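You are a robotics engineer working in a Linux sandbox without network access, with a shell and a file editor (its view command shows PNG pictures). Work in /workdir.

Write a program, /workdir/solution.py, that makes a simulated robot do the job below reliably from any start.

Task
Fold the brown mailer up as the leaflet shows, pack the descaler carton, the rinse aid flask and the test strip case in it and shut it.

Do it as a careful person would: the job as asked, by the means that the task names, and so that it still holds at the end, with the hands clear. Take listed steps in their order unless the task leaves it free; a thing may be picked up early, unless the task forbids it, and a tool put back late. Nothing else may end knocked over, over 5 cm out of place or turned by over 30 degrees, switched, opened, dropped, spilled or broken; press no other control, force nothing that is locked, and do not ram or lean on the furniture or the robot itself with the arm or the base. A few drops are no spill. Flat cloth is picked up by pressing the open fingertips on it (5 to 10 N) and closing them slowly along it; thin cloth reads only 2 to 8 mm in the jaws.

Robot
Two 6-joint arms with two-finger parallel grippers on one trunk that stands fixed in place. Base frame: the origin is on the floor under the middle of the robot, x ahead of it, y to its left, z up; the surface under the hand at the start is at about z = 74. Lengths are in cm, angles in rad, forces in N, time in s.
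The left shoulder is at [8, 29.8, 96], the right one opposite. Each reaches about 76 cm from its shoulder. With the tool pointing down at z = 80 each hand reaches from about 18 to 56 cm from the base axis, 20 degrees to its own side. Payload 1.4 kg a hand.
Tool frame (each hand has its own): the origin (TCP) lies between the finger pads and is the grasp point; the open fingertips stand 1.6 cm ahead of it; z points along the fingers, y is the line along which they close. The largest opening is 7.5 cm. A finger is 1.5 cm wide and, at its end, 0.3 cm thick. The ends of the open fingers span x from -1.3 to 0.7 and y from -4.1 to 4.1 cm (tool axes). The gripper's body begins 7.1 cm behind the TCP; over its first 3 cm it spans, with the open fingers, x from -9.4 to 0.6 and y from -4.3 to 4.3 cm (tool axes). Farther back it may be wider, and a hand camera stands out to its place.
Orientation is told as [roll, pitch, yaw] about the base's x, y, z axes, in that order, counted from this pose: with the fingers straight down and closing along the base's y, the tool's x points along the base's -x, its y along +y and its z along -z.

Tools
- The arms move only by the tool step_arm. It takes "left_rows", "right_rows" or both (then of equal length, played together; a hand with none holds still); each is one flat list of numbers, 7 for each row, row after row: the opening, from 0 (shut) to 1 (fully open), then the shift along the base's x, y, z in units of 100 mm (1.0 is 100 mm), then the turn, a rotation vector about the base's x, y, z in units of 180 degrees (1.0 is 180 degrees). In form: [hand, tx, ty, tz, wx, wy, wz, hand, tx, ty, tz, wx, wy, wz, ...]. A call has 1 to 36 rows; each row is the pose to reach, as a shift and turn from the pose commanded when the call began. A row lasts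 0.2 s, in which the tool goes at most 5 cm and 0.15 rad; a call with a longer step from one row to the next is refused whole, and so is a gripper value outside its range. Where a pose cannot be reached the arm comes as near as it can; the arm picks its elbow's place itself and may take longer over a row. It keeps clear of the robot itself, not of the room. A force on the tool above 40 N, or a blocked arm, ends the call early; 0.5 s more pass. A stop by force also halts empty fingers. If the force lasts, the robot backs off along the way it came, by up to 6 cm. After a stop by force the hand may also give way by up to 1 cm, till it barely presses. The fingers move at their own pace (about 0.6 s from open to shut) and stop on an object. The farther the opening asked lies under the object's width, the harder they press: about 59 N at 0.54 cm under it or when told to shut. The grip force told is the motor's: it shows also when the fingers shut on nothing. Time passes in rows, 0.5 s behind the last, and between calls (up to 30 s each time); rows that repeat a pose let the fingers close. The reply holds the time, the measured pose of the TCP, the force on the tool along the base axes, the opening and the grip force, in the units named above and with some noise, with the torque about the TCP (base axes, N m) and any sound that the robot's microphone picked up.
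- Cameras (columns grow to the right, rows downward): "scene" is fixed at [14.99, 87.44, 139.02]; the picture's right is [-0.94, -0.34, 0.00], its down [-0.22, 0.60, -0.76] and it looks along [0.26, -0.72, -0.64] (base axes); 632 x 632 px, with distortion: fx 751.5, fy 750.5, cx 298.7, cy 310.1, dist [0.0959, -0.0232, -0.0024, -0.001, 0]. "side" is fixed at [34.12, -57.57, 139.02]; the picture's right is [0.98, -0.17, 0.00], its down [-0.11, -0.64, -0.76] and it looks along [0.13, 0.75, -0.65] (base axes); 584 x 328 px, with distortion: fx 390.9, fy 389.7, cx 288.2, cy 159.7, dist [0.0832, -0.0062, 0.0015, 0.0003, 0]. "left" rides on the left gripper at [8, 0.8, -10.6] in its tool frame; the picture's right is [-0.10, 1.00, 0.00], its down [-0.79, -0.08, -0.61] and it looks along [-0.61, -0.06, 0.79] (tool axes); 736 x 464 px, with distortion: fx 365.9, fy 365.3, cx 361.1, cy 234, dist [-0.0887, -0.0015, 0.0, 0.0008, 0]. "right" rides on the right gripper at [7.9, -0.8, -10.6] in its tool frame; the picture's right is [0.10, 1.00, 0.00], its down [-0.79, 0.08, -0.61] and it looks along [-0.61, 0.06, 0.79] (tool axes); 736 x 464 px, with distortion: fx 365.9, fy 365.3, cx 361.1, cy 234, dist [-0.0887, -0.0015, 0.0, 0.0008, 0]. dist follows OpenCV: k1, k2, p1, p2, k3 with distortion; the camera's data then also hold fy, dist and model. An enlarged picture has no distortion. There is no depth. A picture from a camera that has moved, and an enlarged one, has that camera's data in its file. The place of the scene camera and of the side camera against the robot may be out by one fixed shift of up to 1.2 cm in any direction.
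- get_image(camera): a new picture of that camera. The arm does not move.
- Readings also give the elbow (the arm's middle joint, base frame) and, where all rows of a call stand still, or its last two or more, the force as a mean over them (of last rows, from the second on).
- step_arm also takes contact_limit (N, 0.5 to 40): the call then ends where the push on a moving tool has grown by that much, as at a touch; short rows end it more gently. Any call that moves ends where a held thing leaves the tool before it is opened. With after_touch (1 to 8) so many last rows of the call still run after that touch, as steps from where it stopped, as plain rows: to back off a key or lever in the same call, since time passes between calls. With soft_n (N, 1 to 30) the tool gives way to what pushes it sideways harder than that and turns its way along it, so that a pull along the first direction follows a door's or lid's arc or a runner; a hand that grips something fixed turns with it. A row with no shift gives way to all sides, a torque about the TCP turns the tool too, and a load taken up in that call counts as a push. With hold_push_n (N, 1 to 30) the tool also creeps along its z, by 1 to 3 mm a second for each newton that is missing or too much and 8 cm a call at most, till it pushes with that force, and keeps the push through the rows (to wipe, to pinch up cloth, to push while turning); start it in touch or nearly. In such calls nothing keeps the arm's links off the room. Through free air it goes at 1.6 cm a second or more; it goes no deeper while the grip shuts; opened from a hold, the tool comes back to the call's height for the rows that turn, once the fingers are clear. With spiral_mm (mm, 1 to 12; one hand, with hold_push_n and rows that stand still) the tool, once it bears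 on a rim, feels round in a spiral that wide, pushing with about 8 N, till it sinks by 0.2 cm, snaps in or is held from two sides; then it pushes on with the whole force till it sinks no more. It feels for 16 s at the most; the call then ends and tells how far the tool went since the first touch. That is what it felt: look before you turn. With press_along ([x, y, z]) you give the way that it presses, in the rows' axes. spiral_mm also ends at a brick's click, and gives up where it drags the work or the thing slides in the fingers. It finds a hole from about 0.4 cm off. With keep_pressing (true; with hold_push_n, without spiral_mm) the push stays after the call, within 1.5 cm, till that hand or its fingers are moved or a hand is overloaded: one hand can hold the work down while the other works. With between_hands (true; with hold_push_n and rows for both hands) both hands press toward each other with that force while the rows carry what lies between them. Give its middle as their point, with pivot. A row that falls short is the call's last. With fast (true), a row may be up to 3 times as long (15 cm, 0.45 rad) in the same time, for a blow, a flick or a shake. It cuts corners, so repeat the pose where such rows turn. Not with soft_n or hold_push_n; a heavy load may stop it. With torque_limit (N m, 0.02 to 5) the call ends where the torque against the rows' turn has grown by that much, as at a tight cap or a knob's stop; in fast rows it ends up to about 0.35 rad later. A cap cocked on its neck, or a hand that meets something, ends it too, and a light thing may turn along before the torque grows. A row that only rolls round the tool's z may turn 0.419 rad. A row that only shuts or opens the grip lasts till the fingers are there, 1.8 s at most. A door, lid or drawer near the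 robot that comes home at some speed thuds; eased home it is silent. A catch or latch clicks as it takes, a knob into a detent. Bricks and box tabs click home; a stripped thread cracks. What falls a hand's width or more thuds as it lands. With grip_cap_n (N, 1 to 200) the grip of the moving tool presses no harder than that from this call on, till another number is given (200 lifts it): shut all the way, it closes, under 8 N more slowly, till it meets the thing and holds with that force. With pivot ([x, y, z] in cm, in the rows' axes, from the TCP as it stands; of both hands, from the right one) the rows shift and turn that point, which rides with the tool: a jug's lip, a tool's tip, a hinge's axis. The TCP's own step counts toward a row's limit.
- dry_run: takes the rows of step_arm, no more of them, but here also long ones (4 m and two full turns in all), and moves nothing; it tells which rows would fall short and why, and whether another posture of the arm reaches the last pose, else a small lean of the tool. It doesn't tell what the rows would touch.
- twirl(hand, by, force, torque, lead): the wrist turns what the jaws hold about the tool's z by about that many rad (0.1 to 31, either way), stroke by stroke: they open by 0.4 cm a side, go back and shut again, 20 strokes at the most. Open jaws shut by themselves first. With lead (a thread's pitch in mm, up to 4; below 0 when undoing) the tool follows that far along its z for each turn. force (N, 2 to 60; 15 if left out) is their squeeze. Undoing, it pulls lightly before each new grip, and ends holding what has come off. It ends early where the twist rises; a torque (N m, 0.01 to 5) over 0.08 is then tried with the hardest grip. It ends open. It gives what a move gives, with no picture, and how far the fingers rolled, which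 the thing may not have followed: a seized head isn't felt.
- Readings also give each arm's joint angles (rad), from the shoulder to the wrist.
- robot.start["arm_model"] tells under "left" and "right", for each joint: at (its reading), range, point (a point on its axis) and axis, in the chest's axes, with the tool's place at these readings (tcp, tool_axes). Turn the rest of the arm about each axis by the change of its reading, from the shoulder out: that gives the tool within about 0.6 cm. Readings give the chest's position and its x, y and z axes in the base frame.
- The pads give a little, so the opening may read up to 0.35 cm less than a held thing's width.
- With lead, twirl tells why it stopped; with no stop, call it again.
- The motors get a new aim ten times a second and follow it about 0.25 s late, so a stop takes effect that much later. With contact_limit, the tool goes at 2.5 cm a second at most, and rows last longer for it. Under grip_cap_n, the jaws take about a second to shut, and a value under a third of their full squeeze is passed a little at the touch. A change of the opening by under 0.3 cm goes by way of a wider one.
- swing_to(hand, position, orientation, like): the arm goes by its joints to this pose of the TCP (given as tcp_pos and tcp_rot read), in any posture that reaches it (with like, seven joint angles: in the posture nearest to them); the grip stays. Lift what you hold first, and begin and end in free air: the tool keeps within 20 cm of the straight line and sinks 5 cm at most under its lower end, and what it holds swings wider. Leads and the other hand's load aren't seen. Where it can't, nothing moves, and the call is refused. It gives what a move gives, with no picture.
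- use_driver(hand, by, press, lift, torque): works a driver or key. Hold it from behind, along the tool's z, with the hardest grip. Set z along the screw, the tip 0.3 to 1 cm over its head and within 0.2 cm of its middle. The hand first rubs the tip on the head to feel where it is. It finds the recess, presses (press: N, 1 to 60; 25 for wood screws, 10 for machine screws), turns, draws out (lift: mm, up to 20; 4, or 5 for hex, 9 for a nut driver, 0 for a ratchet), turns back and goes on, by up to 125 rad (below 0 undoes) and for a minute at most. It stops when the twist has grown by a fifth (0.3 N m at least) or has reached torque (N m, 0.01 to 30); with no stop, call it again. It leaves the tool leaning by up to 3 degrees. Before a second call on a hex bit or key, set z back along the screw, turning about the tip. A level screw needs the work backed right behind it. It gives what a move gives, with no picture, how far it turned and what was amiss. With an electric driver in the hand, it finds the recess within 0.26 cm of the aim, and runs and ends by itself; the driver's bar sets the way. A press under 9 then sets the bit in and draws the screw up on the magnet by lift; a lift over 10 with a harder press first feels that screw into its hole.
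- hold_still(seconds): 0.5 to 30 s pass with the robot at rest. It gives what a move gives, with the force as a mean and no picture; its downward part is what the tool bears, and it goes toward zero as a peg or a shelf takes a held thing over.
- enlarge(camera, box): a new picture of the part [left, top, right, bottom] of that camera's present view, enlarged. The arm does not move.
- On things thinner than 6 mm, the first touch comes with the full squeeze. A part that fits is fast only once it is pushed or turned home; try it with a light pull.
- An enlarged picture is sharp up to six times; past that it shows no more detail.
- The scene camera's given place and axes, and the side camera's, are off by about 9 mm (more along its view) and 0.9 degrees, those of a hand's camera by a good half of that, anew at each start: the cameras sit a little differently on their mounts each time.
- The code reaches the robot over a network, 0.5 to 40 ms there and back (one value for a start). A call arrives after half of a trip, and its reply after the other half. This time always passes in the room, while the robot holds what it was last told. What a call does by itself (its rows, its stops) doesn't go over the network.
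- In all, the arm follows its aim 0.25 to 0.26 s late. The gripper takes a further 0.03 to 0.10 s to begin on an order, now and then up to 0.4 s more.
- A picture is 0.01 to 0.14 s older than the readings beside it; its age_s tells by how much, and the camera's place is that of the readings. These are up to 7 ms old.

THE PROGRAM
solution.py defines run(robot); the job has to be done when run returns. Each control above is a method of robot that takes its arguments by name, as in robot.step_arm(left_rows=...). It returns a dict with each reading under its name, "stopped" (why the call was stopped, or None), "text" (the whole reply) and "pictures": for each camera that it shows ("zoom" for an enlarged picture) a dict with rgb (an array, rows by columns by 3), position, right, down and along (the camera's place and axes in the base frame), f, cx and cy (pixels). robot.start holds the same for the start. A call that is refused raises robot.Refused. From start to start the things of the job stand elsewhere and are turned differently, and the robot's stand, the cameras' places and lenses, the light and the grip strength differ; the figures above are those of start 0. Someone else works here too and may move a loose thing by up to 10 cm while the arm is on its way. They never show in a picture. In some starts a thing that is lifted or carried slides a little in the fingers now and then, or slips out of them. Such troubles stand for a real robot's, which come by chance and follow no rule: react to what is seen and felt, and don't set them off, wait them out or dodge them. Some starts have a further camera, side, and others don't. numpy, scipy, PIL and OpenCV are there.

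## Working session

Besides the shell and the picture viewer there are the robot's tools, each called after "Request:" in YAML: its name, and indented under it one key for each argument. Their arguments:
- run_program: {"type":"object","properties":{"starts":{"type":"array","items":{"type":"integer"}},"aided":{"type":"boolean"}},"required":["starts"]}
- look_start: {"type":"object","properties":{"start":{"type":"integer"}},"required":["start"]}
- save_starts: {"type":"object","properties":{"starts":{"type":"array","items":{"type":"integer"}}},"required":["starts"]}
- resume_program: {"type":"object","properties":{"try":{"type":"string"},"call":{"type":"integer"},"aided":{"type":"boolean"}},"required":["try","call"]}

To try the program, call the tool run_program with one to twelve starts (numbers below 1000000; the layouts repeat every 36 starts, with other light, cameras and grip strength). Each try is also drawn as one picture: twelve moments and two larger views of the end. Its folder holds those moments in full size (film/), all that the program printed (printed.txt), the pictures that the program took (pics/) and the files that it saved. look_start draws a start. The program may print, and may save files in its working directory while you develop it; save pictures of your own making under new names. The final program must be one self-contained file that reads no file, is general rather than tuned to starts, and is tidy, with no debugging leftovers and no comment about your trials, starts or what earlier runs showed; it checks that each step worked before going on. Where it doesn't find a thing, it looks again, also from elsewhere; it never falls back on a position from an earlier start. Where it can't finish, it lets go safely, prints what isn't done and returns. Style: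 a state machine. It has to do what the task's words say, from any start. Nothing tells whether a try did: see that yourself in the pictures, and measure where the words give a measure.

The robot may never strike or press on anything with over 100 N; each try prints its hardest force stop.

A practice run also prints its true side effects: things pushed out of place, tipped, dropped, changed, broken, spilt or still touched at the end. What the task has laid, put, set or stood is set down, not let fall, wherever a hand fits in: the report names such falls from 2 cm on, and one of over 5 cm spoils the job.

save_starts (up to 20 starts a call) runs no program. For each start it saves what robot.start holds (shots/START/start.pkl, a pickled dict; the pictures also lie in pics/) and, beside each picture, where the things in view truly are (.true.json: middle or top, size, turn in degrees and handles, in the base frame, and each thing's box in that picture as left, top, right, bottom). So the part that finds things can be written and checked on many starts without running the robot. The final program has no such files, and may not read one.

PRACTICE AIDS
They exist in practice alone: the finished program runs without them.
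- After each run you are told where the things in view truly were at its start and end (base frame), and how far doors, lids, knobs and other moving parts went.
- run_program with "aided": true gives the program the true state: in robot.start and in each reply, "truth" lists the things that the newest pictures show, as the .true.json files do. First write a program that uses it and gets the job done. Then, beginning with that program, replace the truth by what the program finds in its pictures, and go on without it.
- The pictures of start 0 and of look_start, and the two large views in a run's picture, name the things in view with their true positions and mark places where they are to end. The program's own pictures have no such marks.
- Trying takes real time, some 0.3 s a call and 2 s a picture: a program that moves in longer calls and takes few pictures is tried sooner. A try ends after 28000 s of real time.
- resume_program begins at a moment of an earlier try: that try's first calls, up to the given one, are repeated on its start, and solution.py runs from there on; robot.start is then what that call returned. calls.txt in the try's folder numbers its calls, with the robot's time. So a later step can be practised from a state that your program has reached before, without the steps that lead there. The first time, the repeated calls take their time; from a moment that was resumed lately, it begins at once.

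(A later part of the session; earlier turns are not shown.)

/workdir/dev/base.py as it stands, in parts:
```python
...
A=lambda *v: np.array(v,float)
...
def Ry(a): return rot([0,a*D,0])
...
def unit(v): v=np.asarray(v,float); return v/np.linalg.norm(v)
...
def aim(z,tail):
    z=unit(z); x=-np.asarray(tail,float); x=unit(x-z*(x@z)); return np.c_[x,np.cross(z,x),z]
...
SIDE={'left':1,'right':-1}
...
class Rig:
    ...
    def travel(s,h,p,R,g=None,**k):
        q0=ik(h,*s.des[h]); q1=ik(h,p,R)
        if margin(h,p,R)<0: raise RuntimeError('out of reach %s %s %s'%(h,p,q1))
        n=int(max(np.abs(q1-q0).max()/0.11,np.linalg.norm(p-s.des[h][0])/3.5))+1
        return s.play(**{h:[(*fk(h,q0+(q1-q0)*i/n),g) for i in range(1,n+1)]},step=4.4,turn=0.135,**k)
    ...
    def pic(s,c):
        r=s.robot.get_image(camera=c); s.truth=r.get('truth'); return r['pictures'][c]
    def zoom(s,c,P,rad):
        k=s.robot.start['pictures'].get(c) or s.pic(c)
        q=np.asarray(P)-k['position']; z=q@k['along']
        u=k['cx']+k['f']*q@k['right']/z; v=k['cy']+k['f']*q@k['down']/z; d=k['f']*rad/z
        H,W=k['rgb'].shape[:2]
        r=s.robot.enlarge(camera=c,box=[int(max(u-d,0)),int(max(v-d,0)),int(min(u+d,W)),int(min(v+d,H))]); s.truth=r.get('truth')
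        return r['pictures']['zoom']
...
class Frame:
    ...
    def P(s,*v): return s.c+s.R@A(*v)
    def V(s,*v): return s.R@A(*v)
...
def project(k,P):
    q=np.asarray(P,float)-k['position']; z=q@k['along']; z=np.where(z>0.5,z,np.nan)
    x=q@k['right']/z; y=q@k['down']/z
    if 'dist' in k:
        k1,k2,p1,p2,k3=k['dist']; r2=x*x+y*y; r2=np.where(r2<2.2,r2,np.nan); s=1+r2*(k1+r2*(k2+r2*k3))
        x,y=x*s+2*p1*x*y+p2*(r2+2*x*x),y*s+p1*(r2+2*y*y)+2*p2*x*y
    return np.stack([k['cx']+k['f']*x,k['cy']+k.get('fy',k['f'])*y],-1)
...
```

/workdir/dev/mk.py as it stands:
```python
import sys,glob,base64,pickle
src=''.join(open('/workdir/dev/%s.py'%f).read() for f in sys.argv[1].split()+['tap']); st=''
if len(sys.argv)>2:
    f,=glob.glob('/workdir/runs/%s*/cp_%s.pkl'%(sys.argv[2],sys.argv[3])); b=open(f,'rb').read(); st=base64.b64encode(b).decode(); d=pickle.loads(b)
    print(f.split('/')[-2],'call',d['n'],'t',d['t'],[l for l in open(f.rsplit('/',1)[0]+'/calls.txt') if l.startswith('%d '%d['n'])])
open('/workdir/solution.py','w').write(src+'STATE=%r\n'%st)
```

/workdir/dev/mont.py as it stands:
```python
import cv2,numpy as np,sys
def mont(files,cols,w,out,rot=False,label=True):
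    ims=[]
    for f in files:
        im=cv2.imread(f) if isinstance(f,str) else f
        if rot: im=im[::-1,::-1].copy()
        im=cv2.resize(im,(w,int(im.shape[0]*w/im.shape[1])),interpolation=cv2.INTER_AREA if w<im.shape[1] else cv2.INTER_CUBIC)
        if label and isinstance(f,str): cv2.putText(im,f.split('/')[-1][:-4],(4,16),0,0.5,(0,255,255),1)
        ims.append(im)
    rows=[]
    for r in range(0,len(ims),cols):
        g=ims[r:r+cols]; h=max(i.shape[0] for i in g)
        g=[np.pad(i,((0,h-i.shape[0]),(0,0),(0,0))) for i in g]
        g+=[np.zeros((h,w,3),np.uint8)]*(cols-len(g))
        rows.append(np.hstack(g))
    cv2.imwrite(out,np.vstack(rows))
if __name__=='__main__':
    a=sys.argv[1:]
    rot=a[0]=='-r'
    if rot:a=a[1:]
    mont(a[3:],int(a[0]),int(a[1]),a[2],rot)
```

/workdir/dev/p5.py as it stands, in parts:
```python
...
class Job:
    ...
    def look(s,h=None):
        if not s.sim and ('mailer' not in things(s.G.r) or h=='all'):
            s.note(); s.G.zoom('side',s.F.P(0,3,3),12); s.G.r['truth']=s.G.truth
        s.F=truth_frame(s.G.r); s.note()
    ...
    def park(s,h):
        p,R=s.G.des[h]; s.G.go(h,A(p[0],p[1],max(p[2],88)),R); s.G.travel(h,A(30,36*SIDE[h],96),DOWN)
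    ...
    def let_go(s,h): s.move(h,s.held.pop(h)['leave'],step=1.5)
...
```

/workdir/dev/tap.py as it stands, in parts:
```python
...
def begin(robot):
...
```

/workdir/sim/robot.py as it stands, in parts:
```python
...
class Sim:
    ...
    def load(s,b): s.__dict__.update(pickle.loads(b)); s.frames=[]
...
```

```bash
cd /workdir && ls runs/029_start20/pics; cut -c1-200 runs/029_start20/printed.txt | head -6; grep -rl "" runs/*/pics/*_left.png runs/*/pics/*_right.png 2>/dev/null | head -40; python3 - <<'E'
import json
t=json.load(open('/workdir/shots/20/pics/000_scene.true.json')) if __import__('os').path.exists('/workdir/shots/20/pics/000_scene.true.json') else None
import glob; print(glob.glob('/workdir/shots/20/*')); 
t=t['things'] if isinstance(t,dict) else t
for x in t:
    if 'inner' in x['name'] or 'top' in x['name'] or x['name']=='brown mailer' or 'inside' in x['name']: print(x)
E
```

```text
294_side.json
294_side.png
295_zoom.json
295_zoom.png
324_side.json
324_side.png
325_zoom.json
325_zoom.png
resumed h1 486.6 486.6
propped   t500 [38.4, -0.3, 74.2] y-87.0 t0 BW=91 FW=84 LBE=87 LFE=90 LLW=101 L=-85 RBE=88 | e [ 0.22  0.58 -0.09] w [ 1. -0.  0.] F [ 0. -1. 15.] g 0.22 55.7
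met       t508 [38.4, -0.3, 74.2] y-87.0 t0 BW=91 FW=84 LBE=87 LFE=90 LLW=101 RIW=12 | e [ 0.33  0.15 -0.4 ] w [ 0. -1. -0.] F [ 5.  2. -1.] g 0.0 38.6
lift      t511 [38.4, -0.2, 74.2] y-87.0 t0 BW=91 LBE=87 LFE=90 LLW=101 RBE=88 RFE=90 RIW=46 ROW=24 RWT=15 | e [ 0.09  0.11 -0.47] w [-0. -1. -1.] F [2. 3. 0.] g 0.0 38.0
curl      t514 [38.4, -0.2, 74.1] y-88.0 t0 BW=91 LBE=87 LFE=90 LLW=101 RBE=90 RFE=90 RIW=52 ROW=90 RWT=38 | e [-0.05  0.35  0.08] w [ 1. -0. -1.] F [ 2. -1.  3.] g 7.48 0.0
home      t515 [38.4, -0.2, 74.1] y-88.0 t0 BW=91 LBE=87 LFE=90 LLW=101 RBE=90 RFE=90 RIW=47 ROW=90 RWT=45 | e [-0.05  0.19 -0.13] w [-0. -0. -0.] F [ 1. -1. -0.] g 4.48 0.5
runs/003_start0/pics/009_left.png
runs/014_start24/pics/000_left.png
runs/014_start3/pics/000_left.png
runs/015_start20/pics/000_left.png
runs/015_start20/pics/004_left.png
runs/015_start20/pics/006_left.png
runs/015_start20/pics/008_left.png
runs/015_start20/pics/011_left.png
runs/015_start20/pics/013_left.png
runs/015_start20/pics/016_left.png
runs/015_start20/pics/018_left.png
runs/015_start20/pics/021_left.png
runs/015_start20/pics/023_left.png
runs/015_start20/pics/026_left.png
runs/015_start20/pics/028_left.png
runs/015_start20/pics/032_left.png
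runs/015_start20/pics/034_left.png
runs/015_start20/pics/036_left.png
runs/015_start20/pics/038_left.png
runs/015_start20/pics/041_left.png
runs/015_start20/pics/045_left.png
runs/015_start20/pics/048_left.png
runs/015_start20/pics/050_left.png
runs/015_start20/pics/052_left.png
runs/015_start20/pics/055_left.png
runs/015_start20/pics/059_left.png
runs/015_start20/pics/062_left.png
runs/015_start20/pics/064_left.png
runs/015_start20/pics/066_left.png
runs/015_start20/pics/069_left.png
runs/015_start21/pics/000_left.png
runs/015_start21/pics/003_left.png
runs/015_start21/pics/006_left.png
runs/015_start21/pics/008_left.png
runs/015_start21/pics/010_left.png
runs/015_start21/pics/013_left.png
runs/015_start21/pics/015_left.png
runs/015_start21/pics/018_left.png
runs/015_start21/pics/020_left.png
runs/015_start21/pics/023_left.png
['/workdir/shots/20/start.pkl', '/workdir/shots/20/pics']
{'name': 'brown mailer', 'centre': [41.6, -2.1, 74.1], 'size': [19.6, 10.8, 0.3], 'yaw': -83.0, 'tilt': 0, 'foot_top_z': [74.0, 74.3], 'box': [210, 299, 301, 366]}
{'name': 'brown mailer inside', 'top': [42.0, -2.0, 74.3], 'size': [15.2, 8.1], 'yaw': -83.0}
{'name': 'brown mailer right wall top', 'centre': [43.7, -19.0, 74.1], 'moves': 'turns', 'axis': [-0.99, -0.12, 0.0], 'pivot': [43.7, -18.7, 74.1], 'now': 0.0, 'shut_open': [90.0, 0.0], 'box': [264, 373, 316, 390]}
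{'name': 'brown mailer right inner wall', 'centre': [44.2, -22.7, 74.1], 'handles': [[44.5, -25.4, 74.1]], 'moves': 'turns', 'axis': [-0.99, -0.12, 0.0], 'pivot': [43.8, -19.4, 74.1], 'now': 0.0, 'shut_open': [90.0, 0.0], 'box': [265, 375, 332, 413]}
{'name': 'brown mailer left inner wall', 'centre': [39.1, 18.6, 74.1], 'handles': [[38.7, 21.2, 74.1]], 'moves': 'turns', 'axis': [0.99, 0.12, 0.0], 'pivot': [39.5, 15.2, 74.1], 'now': 0.0, 'shut_open': [90.0, 0.0], 'box': [190, 269, 245, 292]}
{'name': 'brown mailer left wall top', 'centre': [39.5, 14.9, 74.1], 'moves': 'turns', 'axis': [0.99, 0.12, 0.0], 'pivot': [39.6, 14.5, 74.1], 'now': 0.0, 'shut_open': [90.0, 0.0], 'box': [210, 281, 246, 292]}
```

```bash
cd /workdir && cat > dev/e17.py <<'E'
def peek(s,h,at,view,dist,tail,rad):
    """put the camera at dist from the point, looking along view"""
    v=s.F.V(*unit(view)); t=s.F.V(*tail); t=unit(t-v*(t@v)); R=aim(v,t)@Ry(37.6); c=s.F.P(*at)-dist*v
    s.G.travel(h,c-R@A(7.95,0.78*SIDE[h],-10.6),R,1); k=s.G.pic(h); u=project(k,s.F.P(*at)); d=366*rad/dist
    s.robot.enlarge(camera=h,box=[int(u[0]-d),int(u[1]-d*0.7),int(u[0]+d),int(u[1]+d*0.7)])
def work(s):
    s.let_go('left'); s.park('left'); s.park('right'); s.look('all')
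    peek(s,'left',(-9.1,0,0.3),(-0.35,0,-1),26,Y,4.5); peek(s,'left',(-24,0,0.3),(0,0,-1),17,Y,4.5); s.park('left')
    s.G.zoom('scene',s.F.P(9,0,3),9)
def run(robot): work(begin(robot))
E
sim/run dev/mk.py "base p5 e17" 029 side1
```

```text
029_start20 call 278 t 535.8 ['278 535.8 s step_arm\n']
```

Request:
resume_program:
  try: "029_start20"
  call: 278
  aided: true

```text
start 20: the program crashed; ended at 545 s after 7 calls; force stops 0; side effects: none; picture: runs/030_start20/film.png
truly, at the start (base frame, cm): brown mailer middle [41.6, -2.1, 74.1], turned -83.0 degrees; descaler carton middle [42.7, -38.3, 74.9], turned -108.0 degrees; brown mailer inside top [42.0, -2.0, 74.3], turned -83.0 degrees; rinse aid flask middle [62.6, 20.5, 75.0], turned 138.0 degrees; test strip case middle [63.7, -33.5, 74.8], turned 97.0 degrees; brown mailer right front ear middle [34.5, -15.0, 74.1], turned to -0.0 degrees (shut 90.0, open 0.0); brown mailer front wall middle [32.9, -3.2, 74.1], turned to -0.0 degrees (shut 90.0, open 0.0); brown mailer right outer wall middle [43.3, -15.3, 74.1], turned to -0.0 degrees (shut 90.0, open 0.0); brown mailer right wall top middle [43.7, -19.0, 74.1], turned to 0.0 degrees (shut 90.0, open 0.0); brown mailer right inner wall middle [44.2, -22.7, 74.1], turned to 0.0 degrees (shut 90.0, open 0.0); brown mailer right back ear middle [51.7, -12.8, 74.1], turned to 0.0 degrees (shut 90.0, open 0.0); brown mailer left inner wall middle [39.1, 18.6, 74.1], turned to 0.0 degrees (shut 90.0, open 0.0); cream pot middle [63.3, 61.0, 77.1], turned 90.0 degrees; brown mailer left front ear middle [31.5, 8.6, 74.1], turned to -0.0 degrees (shut 90.0, open 0.0); brown mailer back wall middle [50.4, -1.0, 74.1], turned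 to -0.0 degrees (shut 90.0, open 0.0); brown mailer left wall top middle [39.5, 14.9, 74.1], turned to 0.0 degrees (shut 90.0, open 0.0)
truly, at the end (base frame, cm): brown mailer middle [41.3, -2.1, 74.2], turned -84.0 degrees; descaler carton middle [42.7, -38.3, 74.9], turned -108.0 degrees; brown mailer inside top [41.7, -2.0, 74.3], turned -84.0 degrees; rinse aid flask middle [62.6, 20.5, 75.0], turned 138.0 degrees; test strip case middle [63.7, -33.5, 74.8], turned 97.0 degrees; brown mailer right wall top middle [42.7, -16.2, 79.8], turned to 48.7 degrees (shut 90.0, open 0.0); brown mailer right inner wall middle [42.4, -13.0, 81.3], turned to 60.7 degrees (shut 90.0, open 0.0); brown mailer left inner wall middle [39.3, 18.6, 74.2], turned to 0.2 degrees (shut 90.0, open 0.0); brown mailer right front ear middle [38.9, -11.9, 77.7], turned to 89.0 degrees (shut 90.0, open 0.0); brown mailer right outer wall middle [42.5, -14.1, 76.8], turned to 50.0 degrees (shut 90.0, open 0.0); brown mailer left wall top middle [39.6, 14.9, 74.2], turned to -0.1 degrees (shut 90.0, open 0.0); brown mailer right back ear middle [46.1, -11.2, 77.9], turned to 88.5 degrees (shut 90.0, open 0.0); brown mailer left outer wall middle [40.0, 11.2, 74.2], turned to 0.0 degrees (shut 90.0, open 0.0); brown mailer left front ear middle [37.0, 7.0, 77.7], turned to 90.2 degrees (shut 90.0, open 0.0); brown mailer left back ear middle [44.2, 7.9, 77.9], turned to 85.7 degrees (shut 90.0, open 0.0); brown mailer left lid wing middle [53.0, 7.4, 82.7], turned to 100.6 degrees (shut 90.0, open 0.0)
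truly, parts that move: brown mailer right front ear turns from 90 (shut) to 0 (open) degrees: -0 at the start, -0 to 90.5 on the way, 89 at the end; brown mailer front wall turns from 90 (shut) to 0 (open) degrees: -0 at the start, -0 to 84.3 on the way, 83.8 at the end; brown mailer right outer wall turns from 90 (shut) to 0 (open) degrees: -0 at the start, -0 to 90.4 on the way, 50 at the end; brown mailer right wall top turns from 90 (shut) to 0 (open) degrees: 0 at the start, -0.7 to 90 on the way, 48.7 at the end; brown mailer right inner wall turns from 90 (shut) to 0 (open) degrees: 0 at the start, 0 to 111.5 on the way, 60.7 at the end; brown mailer right back ear turns from 90 (shut) to 0 (open) degrees: 0 at the start, 0 to 90.1 on the way, 88.5 at the end; brown mailer left inner wall turns from 90 (shut) to 0 (open) degrees: 0 at the start, 0 to 0.3 on the way, 0.2 at the end; brown mailer left front ear turns from 90 (shut) to 0 (open) degrees: -0 at the start, -0 to 90.5 on the way, 90.2 at the end
resumed side1 535.8 535.8
Traceback (most recent call last):
  File "solution.py", line 349, in run
    def run(robot): work(begin(robot))
                    ~~~~^^^^^^^^^^^^^^
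  File "solution.py", line 347, in work
    peek(s,'left',(-9.1,0,0.3),(-0.35,0,-1),26,Y,4.5); peek(s,'left',(-24,0,0.3),(0,0,-1),17,Y,4.5); s.park('left')
    ~~~~^^^^^^^^^^^^^^^^^^^^^^^^^^^^^^^^^^^^^^^^^^^^^
  File "solution.py", line 343, in peek
    s.G.travel(h,c-R@A(7.95,0.78*SIDE[h],-10.6),R,1); k=s.G.pic(h); u=project(k,s.F.P(*at)); d=366*rad/dist
    ~~~~~~~~~~^^^^^^^^^^^^^^^^^^^^^^^^^^^^^^^^^^^^^^
  File "solution.py", line 120, in travel
    if margin(h,p,R)<0: raise RuntimeError('out of reach %s %s %s'%(h,p,q1))
                        ^^^^^^^^^^^^^^^^^^^^^^^^^^^^^^^^^^^^^^^^^^^^^^^^^^^^
RuntimeError: out of reach left [40.7   2.01 86.08] None
```

```bash
cd /workdir/runs/030_start20/pics && python3 /workdir/dev/mont.py 2 800 /workdir/view/a.png $(ls *zoom.png | tail -3) ../../029_start20/pics/325_zoom.png
```

```text
(no output)
```

View /workdir/view/a.png

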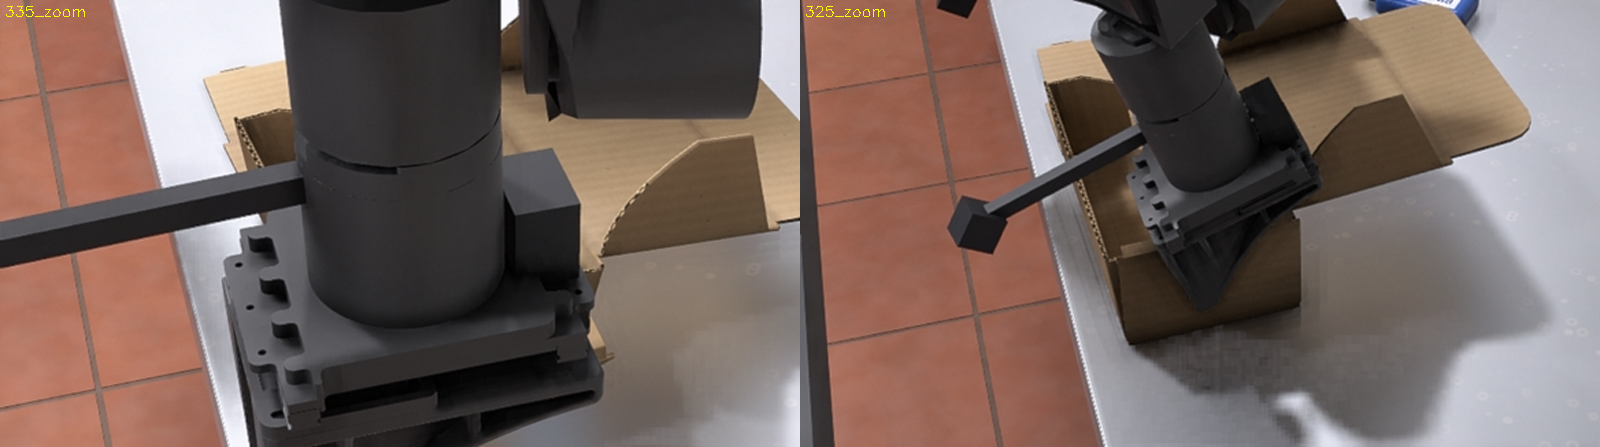

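```bash
cd /workdir && cat > dev/e17.py <<'E'
def peek(s,h,at,tail,rad,lean=0):
    R=aim(-Z,s.F.V(*tail))@Ry(-lean); s.G.travel(h,s.F.P(*at)+4*Z+1.5*s.F.V(*tail),R,1); k=s.G.pic(h); u=project(k,s.F.P(*at)); d=366*rad/np.linalg.norm(s.F.P(*at)-k['position'])
    s.robot.enlarge(camera=h,box=[int(u[0]-d),int(u[1]-d*0.7),int(u[0]+d),int(u[1]+d*0.7)])
def work(s):
    s.park('left'); s.park('right')
    peek(s,'right',(9.3,2.6,0.3),Y,2.7,20); peek(s,'right',(24,2.6,0.3),Y,2.7,20); peek(s,'right',(9.3,2.6,0.3),X,2.7,0); peek(s,'right',(17,4,0.3),Y,2.7,20)
def run(robot): work(begin(robot))
E
sim/run dev/mk.py "base p5 e17"
```

```text
(no output)
```

Request:
run_program:
  starts: [20]
  aided: true

```text
start 20: the program ran to its end; ended at 16 s after 16 calls; force stops 0; side effects: none; picture: runs/031_start20/film.png
truly, at the start (base frame, cm): brown mailer middle [41.6, -2.1, 74.1], turned -83.0 degrees; descaler carton middle [42.7, -38.3, 74.9], turned -108.0 degrees; brown mailer inside top [42.0, -2.0, 74.3], turned -83.0 degrees; rinse aid flask middle [62.6, 20.5, 75.0], turned 138.0 degrees; test strip case middle [63.7, -33.5, 74.8], turned 97.0 degrees; brown mailer right front ear middle [34.5, -15.0, 74.1], turned to -0.0 degrees (shut 90.0, open 0.0); brown mailer front wall middle [32.9, -3.2, 74.1], turned to -0.0 degrees (shut 90.0, open 0.0); brown mailer right outer wall middle [43.3, -15.3, 74.1], turned to -0.0 degrees (shut 90.0, open 0.0); brown mailer right wall top middle [43.7, -19.0, 74.1], turned to 0.0 degrees (shut 90.0, open 0.0); brown mailer right inner wall middle [44.2, -22.7, 74.1], turned to 0.0 degrees (shut 90.0, open 0.0); brown mailer right back ear middle [51.7, -12.8, 74.1], turned to 0.0 degrees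 (shut 90.0, open 0.0); brown mailer left inner wall middle [39.1, 18.6, 74.1], turned to 0.0 degrees (shut 90.0, open 0.0); cream pot middle [63.3, 61.0, 77.1], turned 90.0 degrees; brown mailer left front ear middle [31.5, 8.6, 74.1], turned to -0.0 degrees (shut 90.0, open 0.0); brown mailer back wall middle [50.4, -1.0, 74.1], turned to -0.0 degrees (shut 90.0, open 0.0); brown mailer left wall top middle [39.5, 14.9, 74.1], turned to 0.0 degrees (shut 90.0, open 0.0)
truly, at the end (base frame, cm): brown mailer middle [41.6, -2.1, 74.1], turned -83.0 degrees; descaler carton middle [42.7, -38.3, 74.9], turned -108.0 degrees; brown mailer inside top [42.0, -2.0, 74.3], turned -83.0 degrees; rinse aid flask middle [62.6, 20.5, 75.0], turned 138.0 degrees; test strip case middle [63.7, -33.5, 74.8], turned 97.0 degrees; brown mailer right wall top middle [43.7, -19.0, 74.1], turned to 0.0 degrees (shut 90.0, open 0.0); brown mailer right back ear middle [51.7, -12.8, 74.1], turned to 0.0 degrees (shut 90.0, open 0.0); brown mailer right outer wall middle [43.3, -15.3, 74.1], turned to -0.0 degrees (shut 90.0, open 0.0); brown mailer right inner wall middle [44.2, -22.7, 74.1], turned to 0.0 degrees (shut 90.0, open 0.0); brown mailer right lid wing middle [60.4, -11.1, 74.1], turned to 0.0 degrees (shut 90.0, open 0.0); brown mailer right front ear middle [34.5, -15.0, 74.1], turned to -0.0 degrees (shut 90.0, open 0.0); brown mailer back wall middle [50.4, -1.0, 74.1], turned to -0.0 degrees (shut 90.0, open 0.0); brown mailer lid middle [59.0, 0.1, 74.1], turned to -0.0 degrees (shut 90.0, open 0.0); brown mailer front wall middle [32.9, -3.2, 74.1], turned to -0.0 degrees (shut 90.0, open 0.0); brown mailer tuck flap middle [67.3, 1.1, 74.1], turned to -0.0 degrees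 (shut 90.0, open 0.0); brown mailer left back ear middle [48.8, 10.8, 74.1], turned to 0.0 degrees (shut 90.0, open 0.0)
truly, parts that move: brown mailer right front ear turns from 90 (shut) to 0 (open) degrees: -0 at the start, -0 to -0 on the way, -0 at the end; brown mailer front wall turns from 90 (shut) to 0 (open) degrees: -0 at the start, -0 to -0 on the way, -0 at the end; brown mailer right outer wall turns from 90 (shut) to 0 (open) degrees: -0 at the start, -0 to -0 on the way, -0 at the end; brown mailer right wall top turns from 90 (shut) to 0 (open) degrees: 0 at the start, 0 to 0 on the way, 0 at the end; brown mailer right inner wall turns from 90 (shut) to 0 (open) degrees: 0 at the start, 0 to 0 on the way, 0 at the end; brown mailer right back ear turns from 90 (shut) to 0 (open) degrees: 0 at the start, 0 to 0 on the way, 0 at the end; brown mailer left inner wall turns from 90 (shut) to 0 (open) degrees: 0 at the start, 0 to 0 on the way, 0 at the end; brown mailer left front ear turns from 90 (shut) to 0 (open) degrees: -0 at the start, -0 to -0 on the way, -0 at the end
```

```bash
cd /workdir/runs/031_start20/pics && python3 /workdir/dev/mont.py 2 760 /workdir/view/a.png $(ls *zoom.png | tail -4)
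```

```text
(no output)
```

View /workdir/view/a.png

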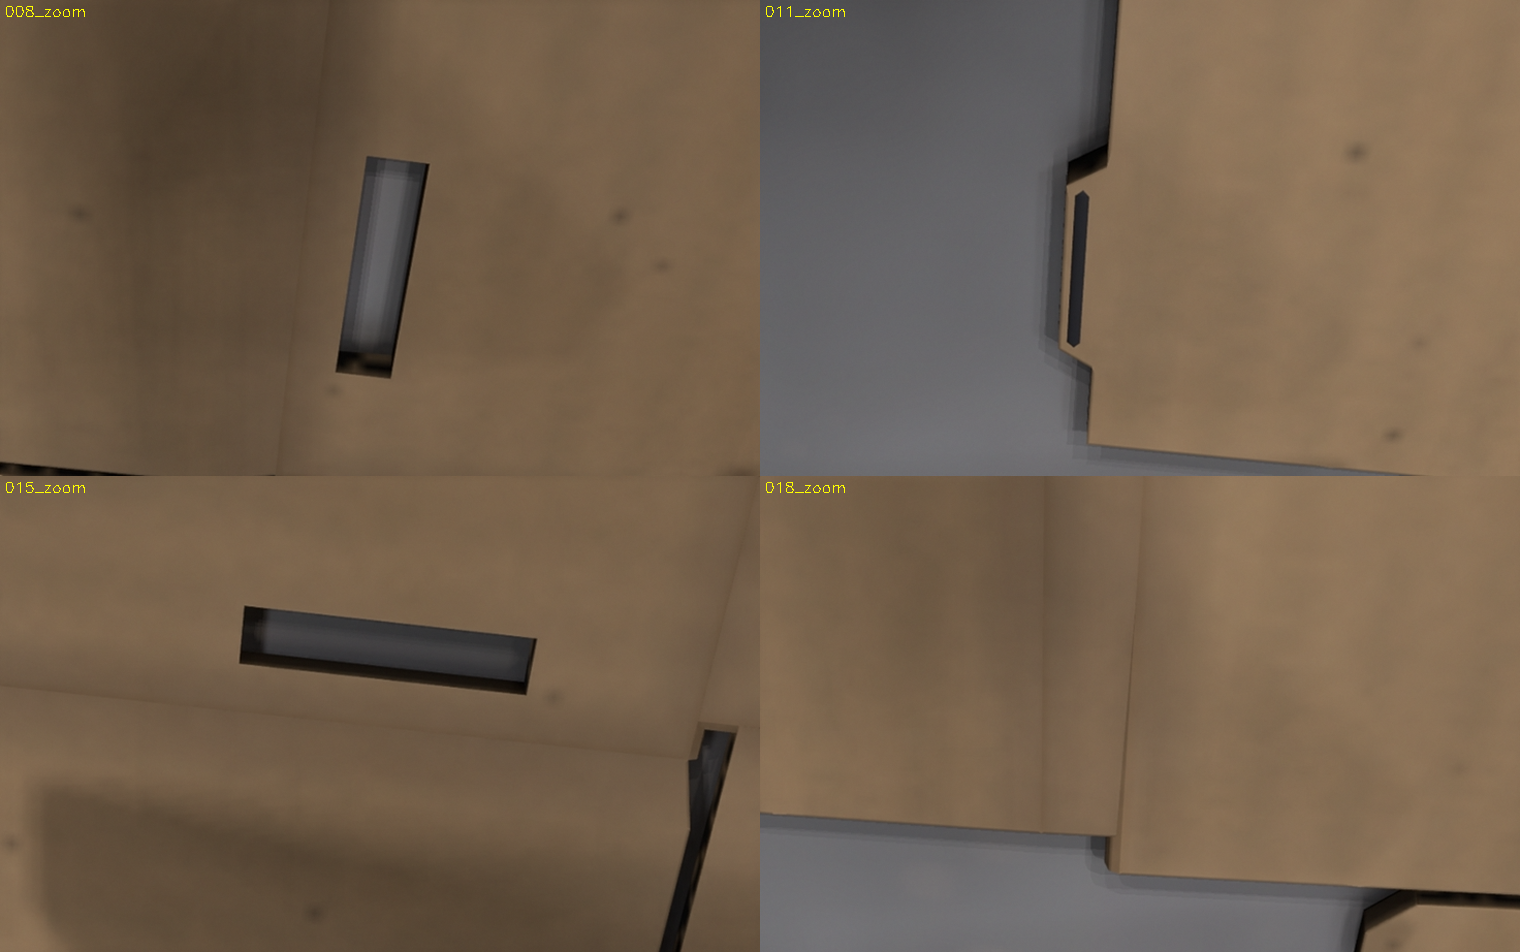

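```bash
cd /workdir; ls; ls dev sim; wc -l dev/*.py
```

```text
data
dev
pics
runs
shots
sim
solution.py
start0
view
dev:
base.py
e1.py
e10.py
e11.py
e12.py
e13.py
e14.py
e15.py
e16.py
e17.py
e2.py
e3.py
e4.py
e5.py
e6.py
e7.py
e8.py
e9.py
kin.py
mk.py
mont.py
p1.py
p2.py
p3.py
p4.py
p5.py
survey.py
t.py
tap.py
v1.py

sim:
cal.py
fing.py
go.py
lay.py
model.py
outline.py
robot.py
run
t1.py
t2.py
t3.py
t4.py
t5.py
t6.py
t7.py
top.py
  191 dev/base.py
   32 dev/e1.py
   10 dev/e10.py
   19 dev/e11.py
   12 dev/e12.py
    8 dev/e13.py
   27 dev/e14.py
    7 dev/e15.py
   27 dev/e16.py
    7 dev/e17.py
   22 dev/e2.py
   27 dev/e3.py
   30 dev/e4.py
   18 dev/e5.py
    9 dev/e6.py
    7 dev/e7.py
   13 dev/e8.py
   25 dev/e9.py
   19 dev/kin.py
    6 dev/mk.py
   21 dev/mont.py
   52 dev/p1.py
   93 dev/p2.py
   95 dev/p3.py
   63 dev/p4.py
  148 dev/p5.py
   12 dev/survey.py
   13 dev/t.py
   19 dev/tap.py
   79 dev/v1.py
 1111 total
```

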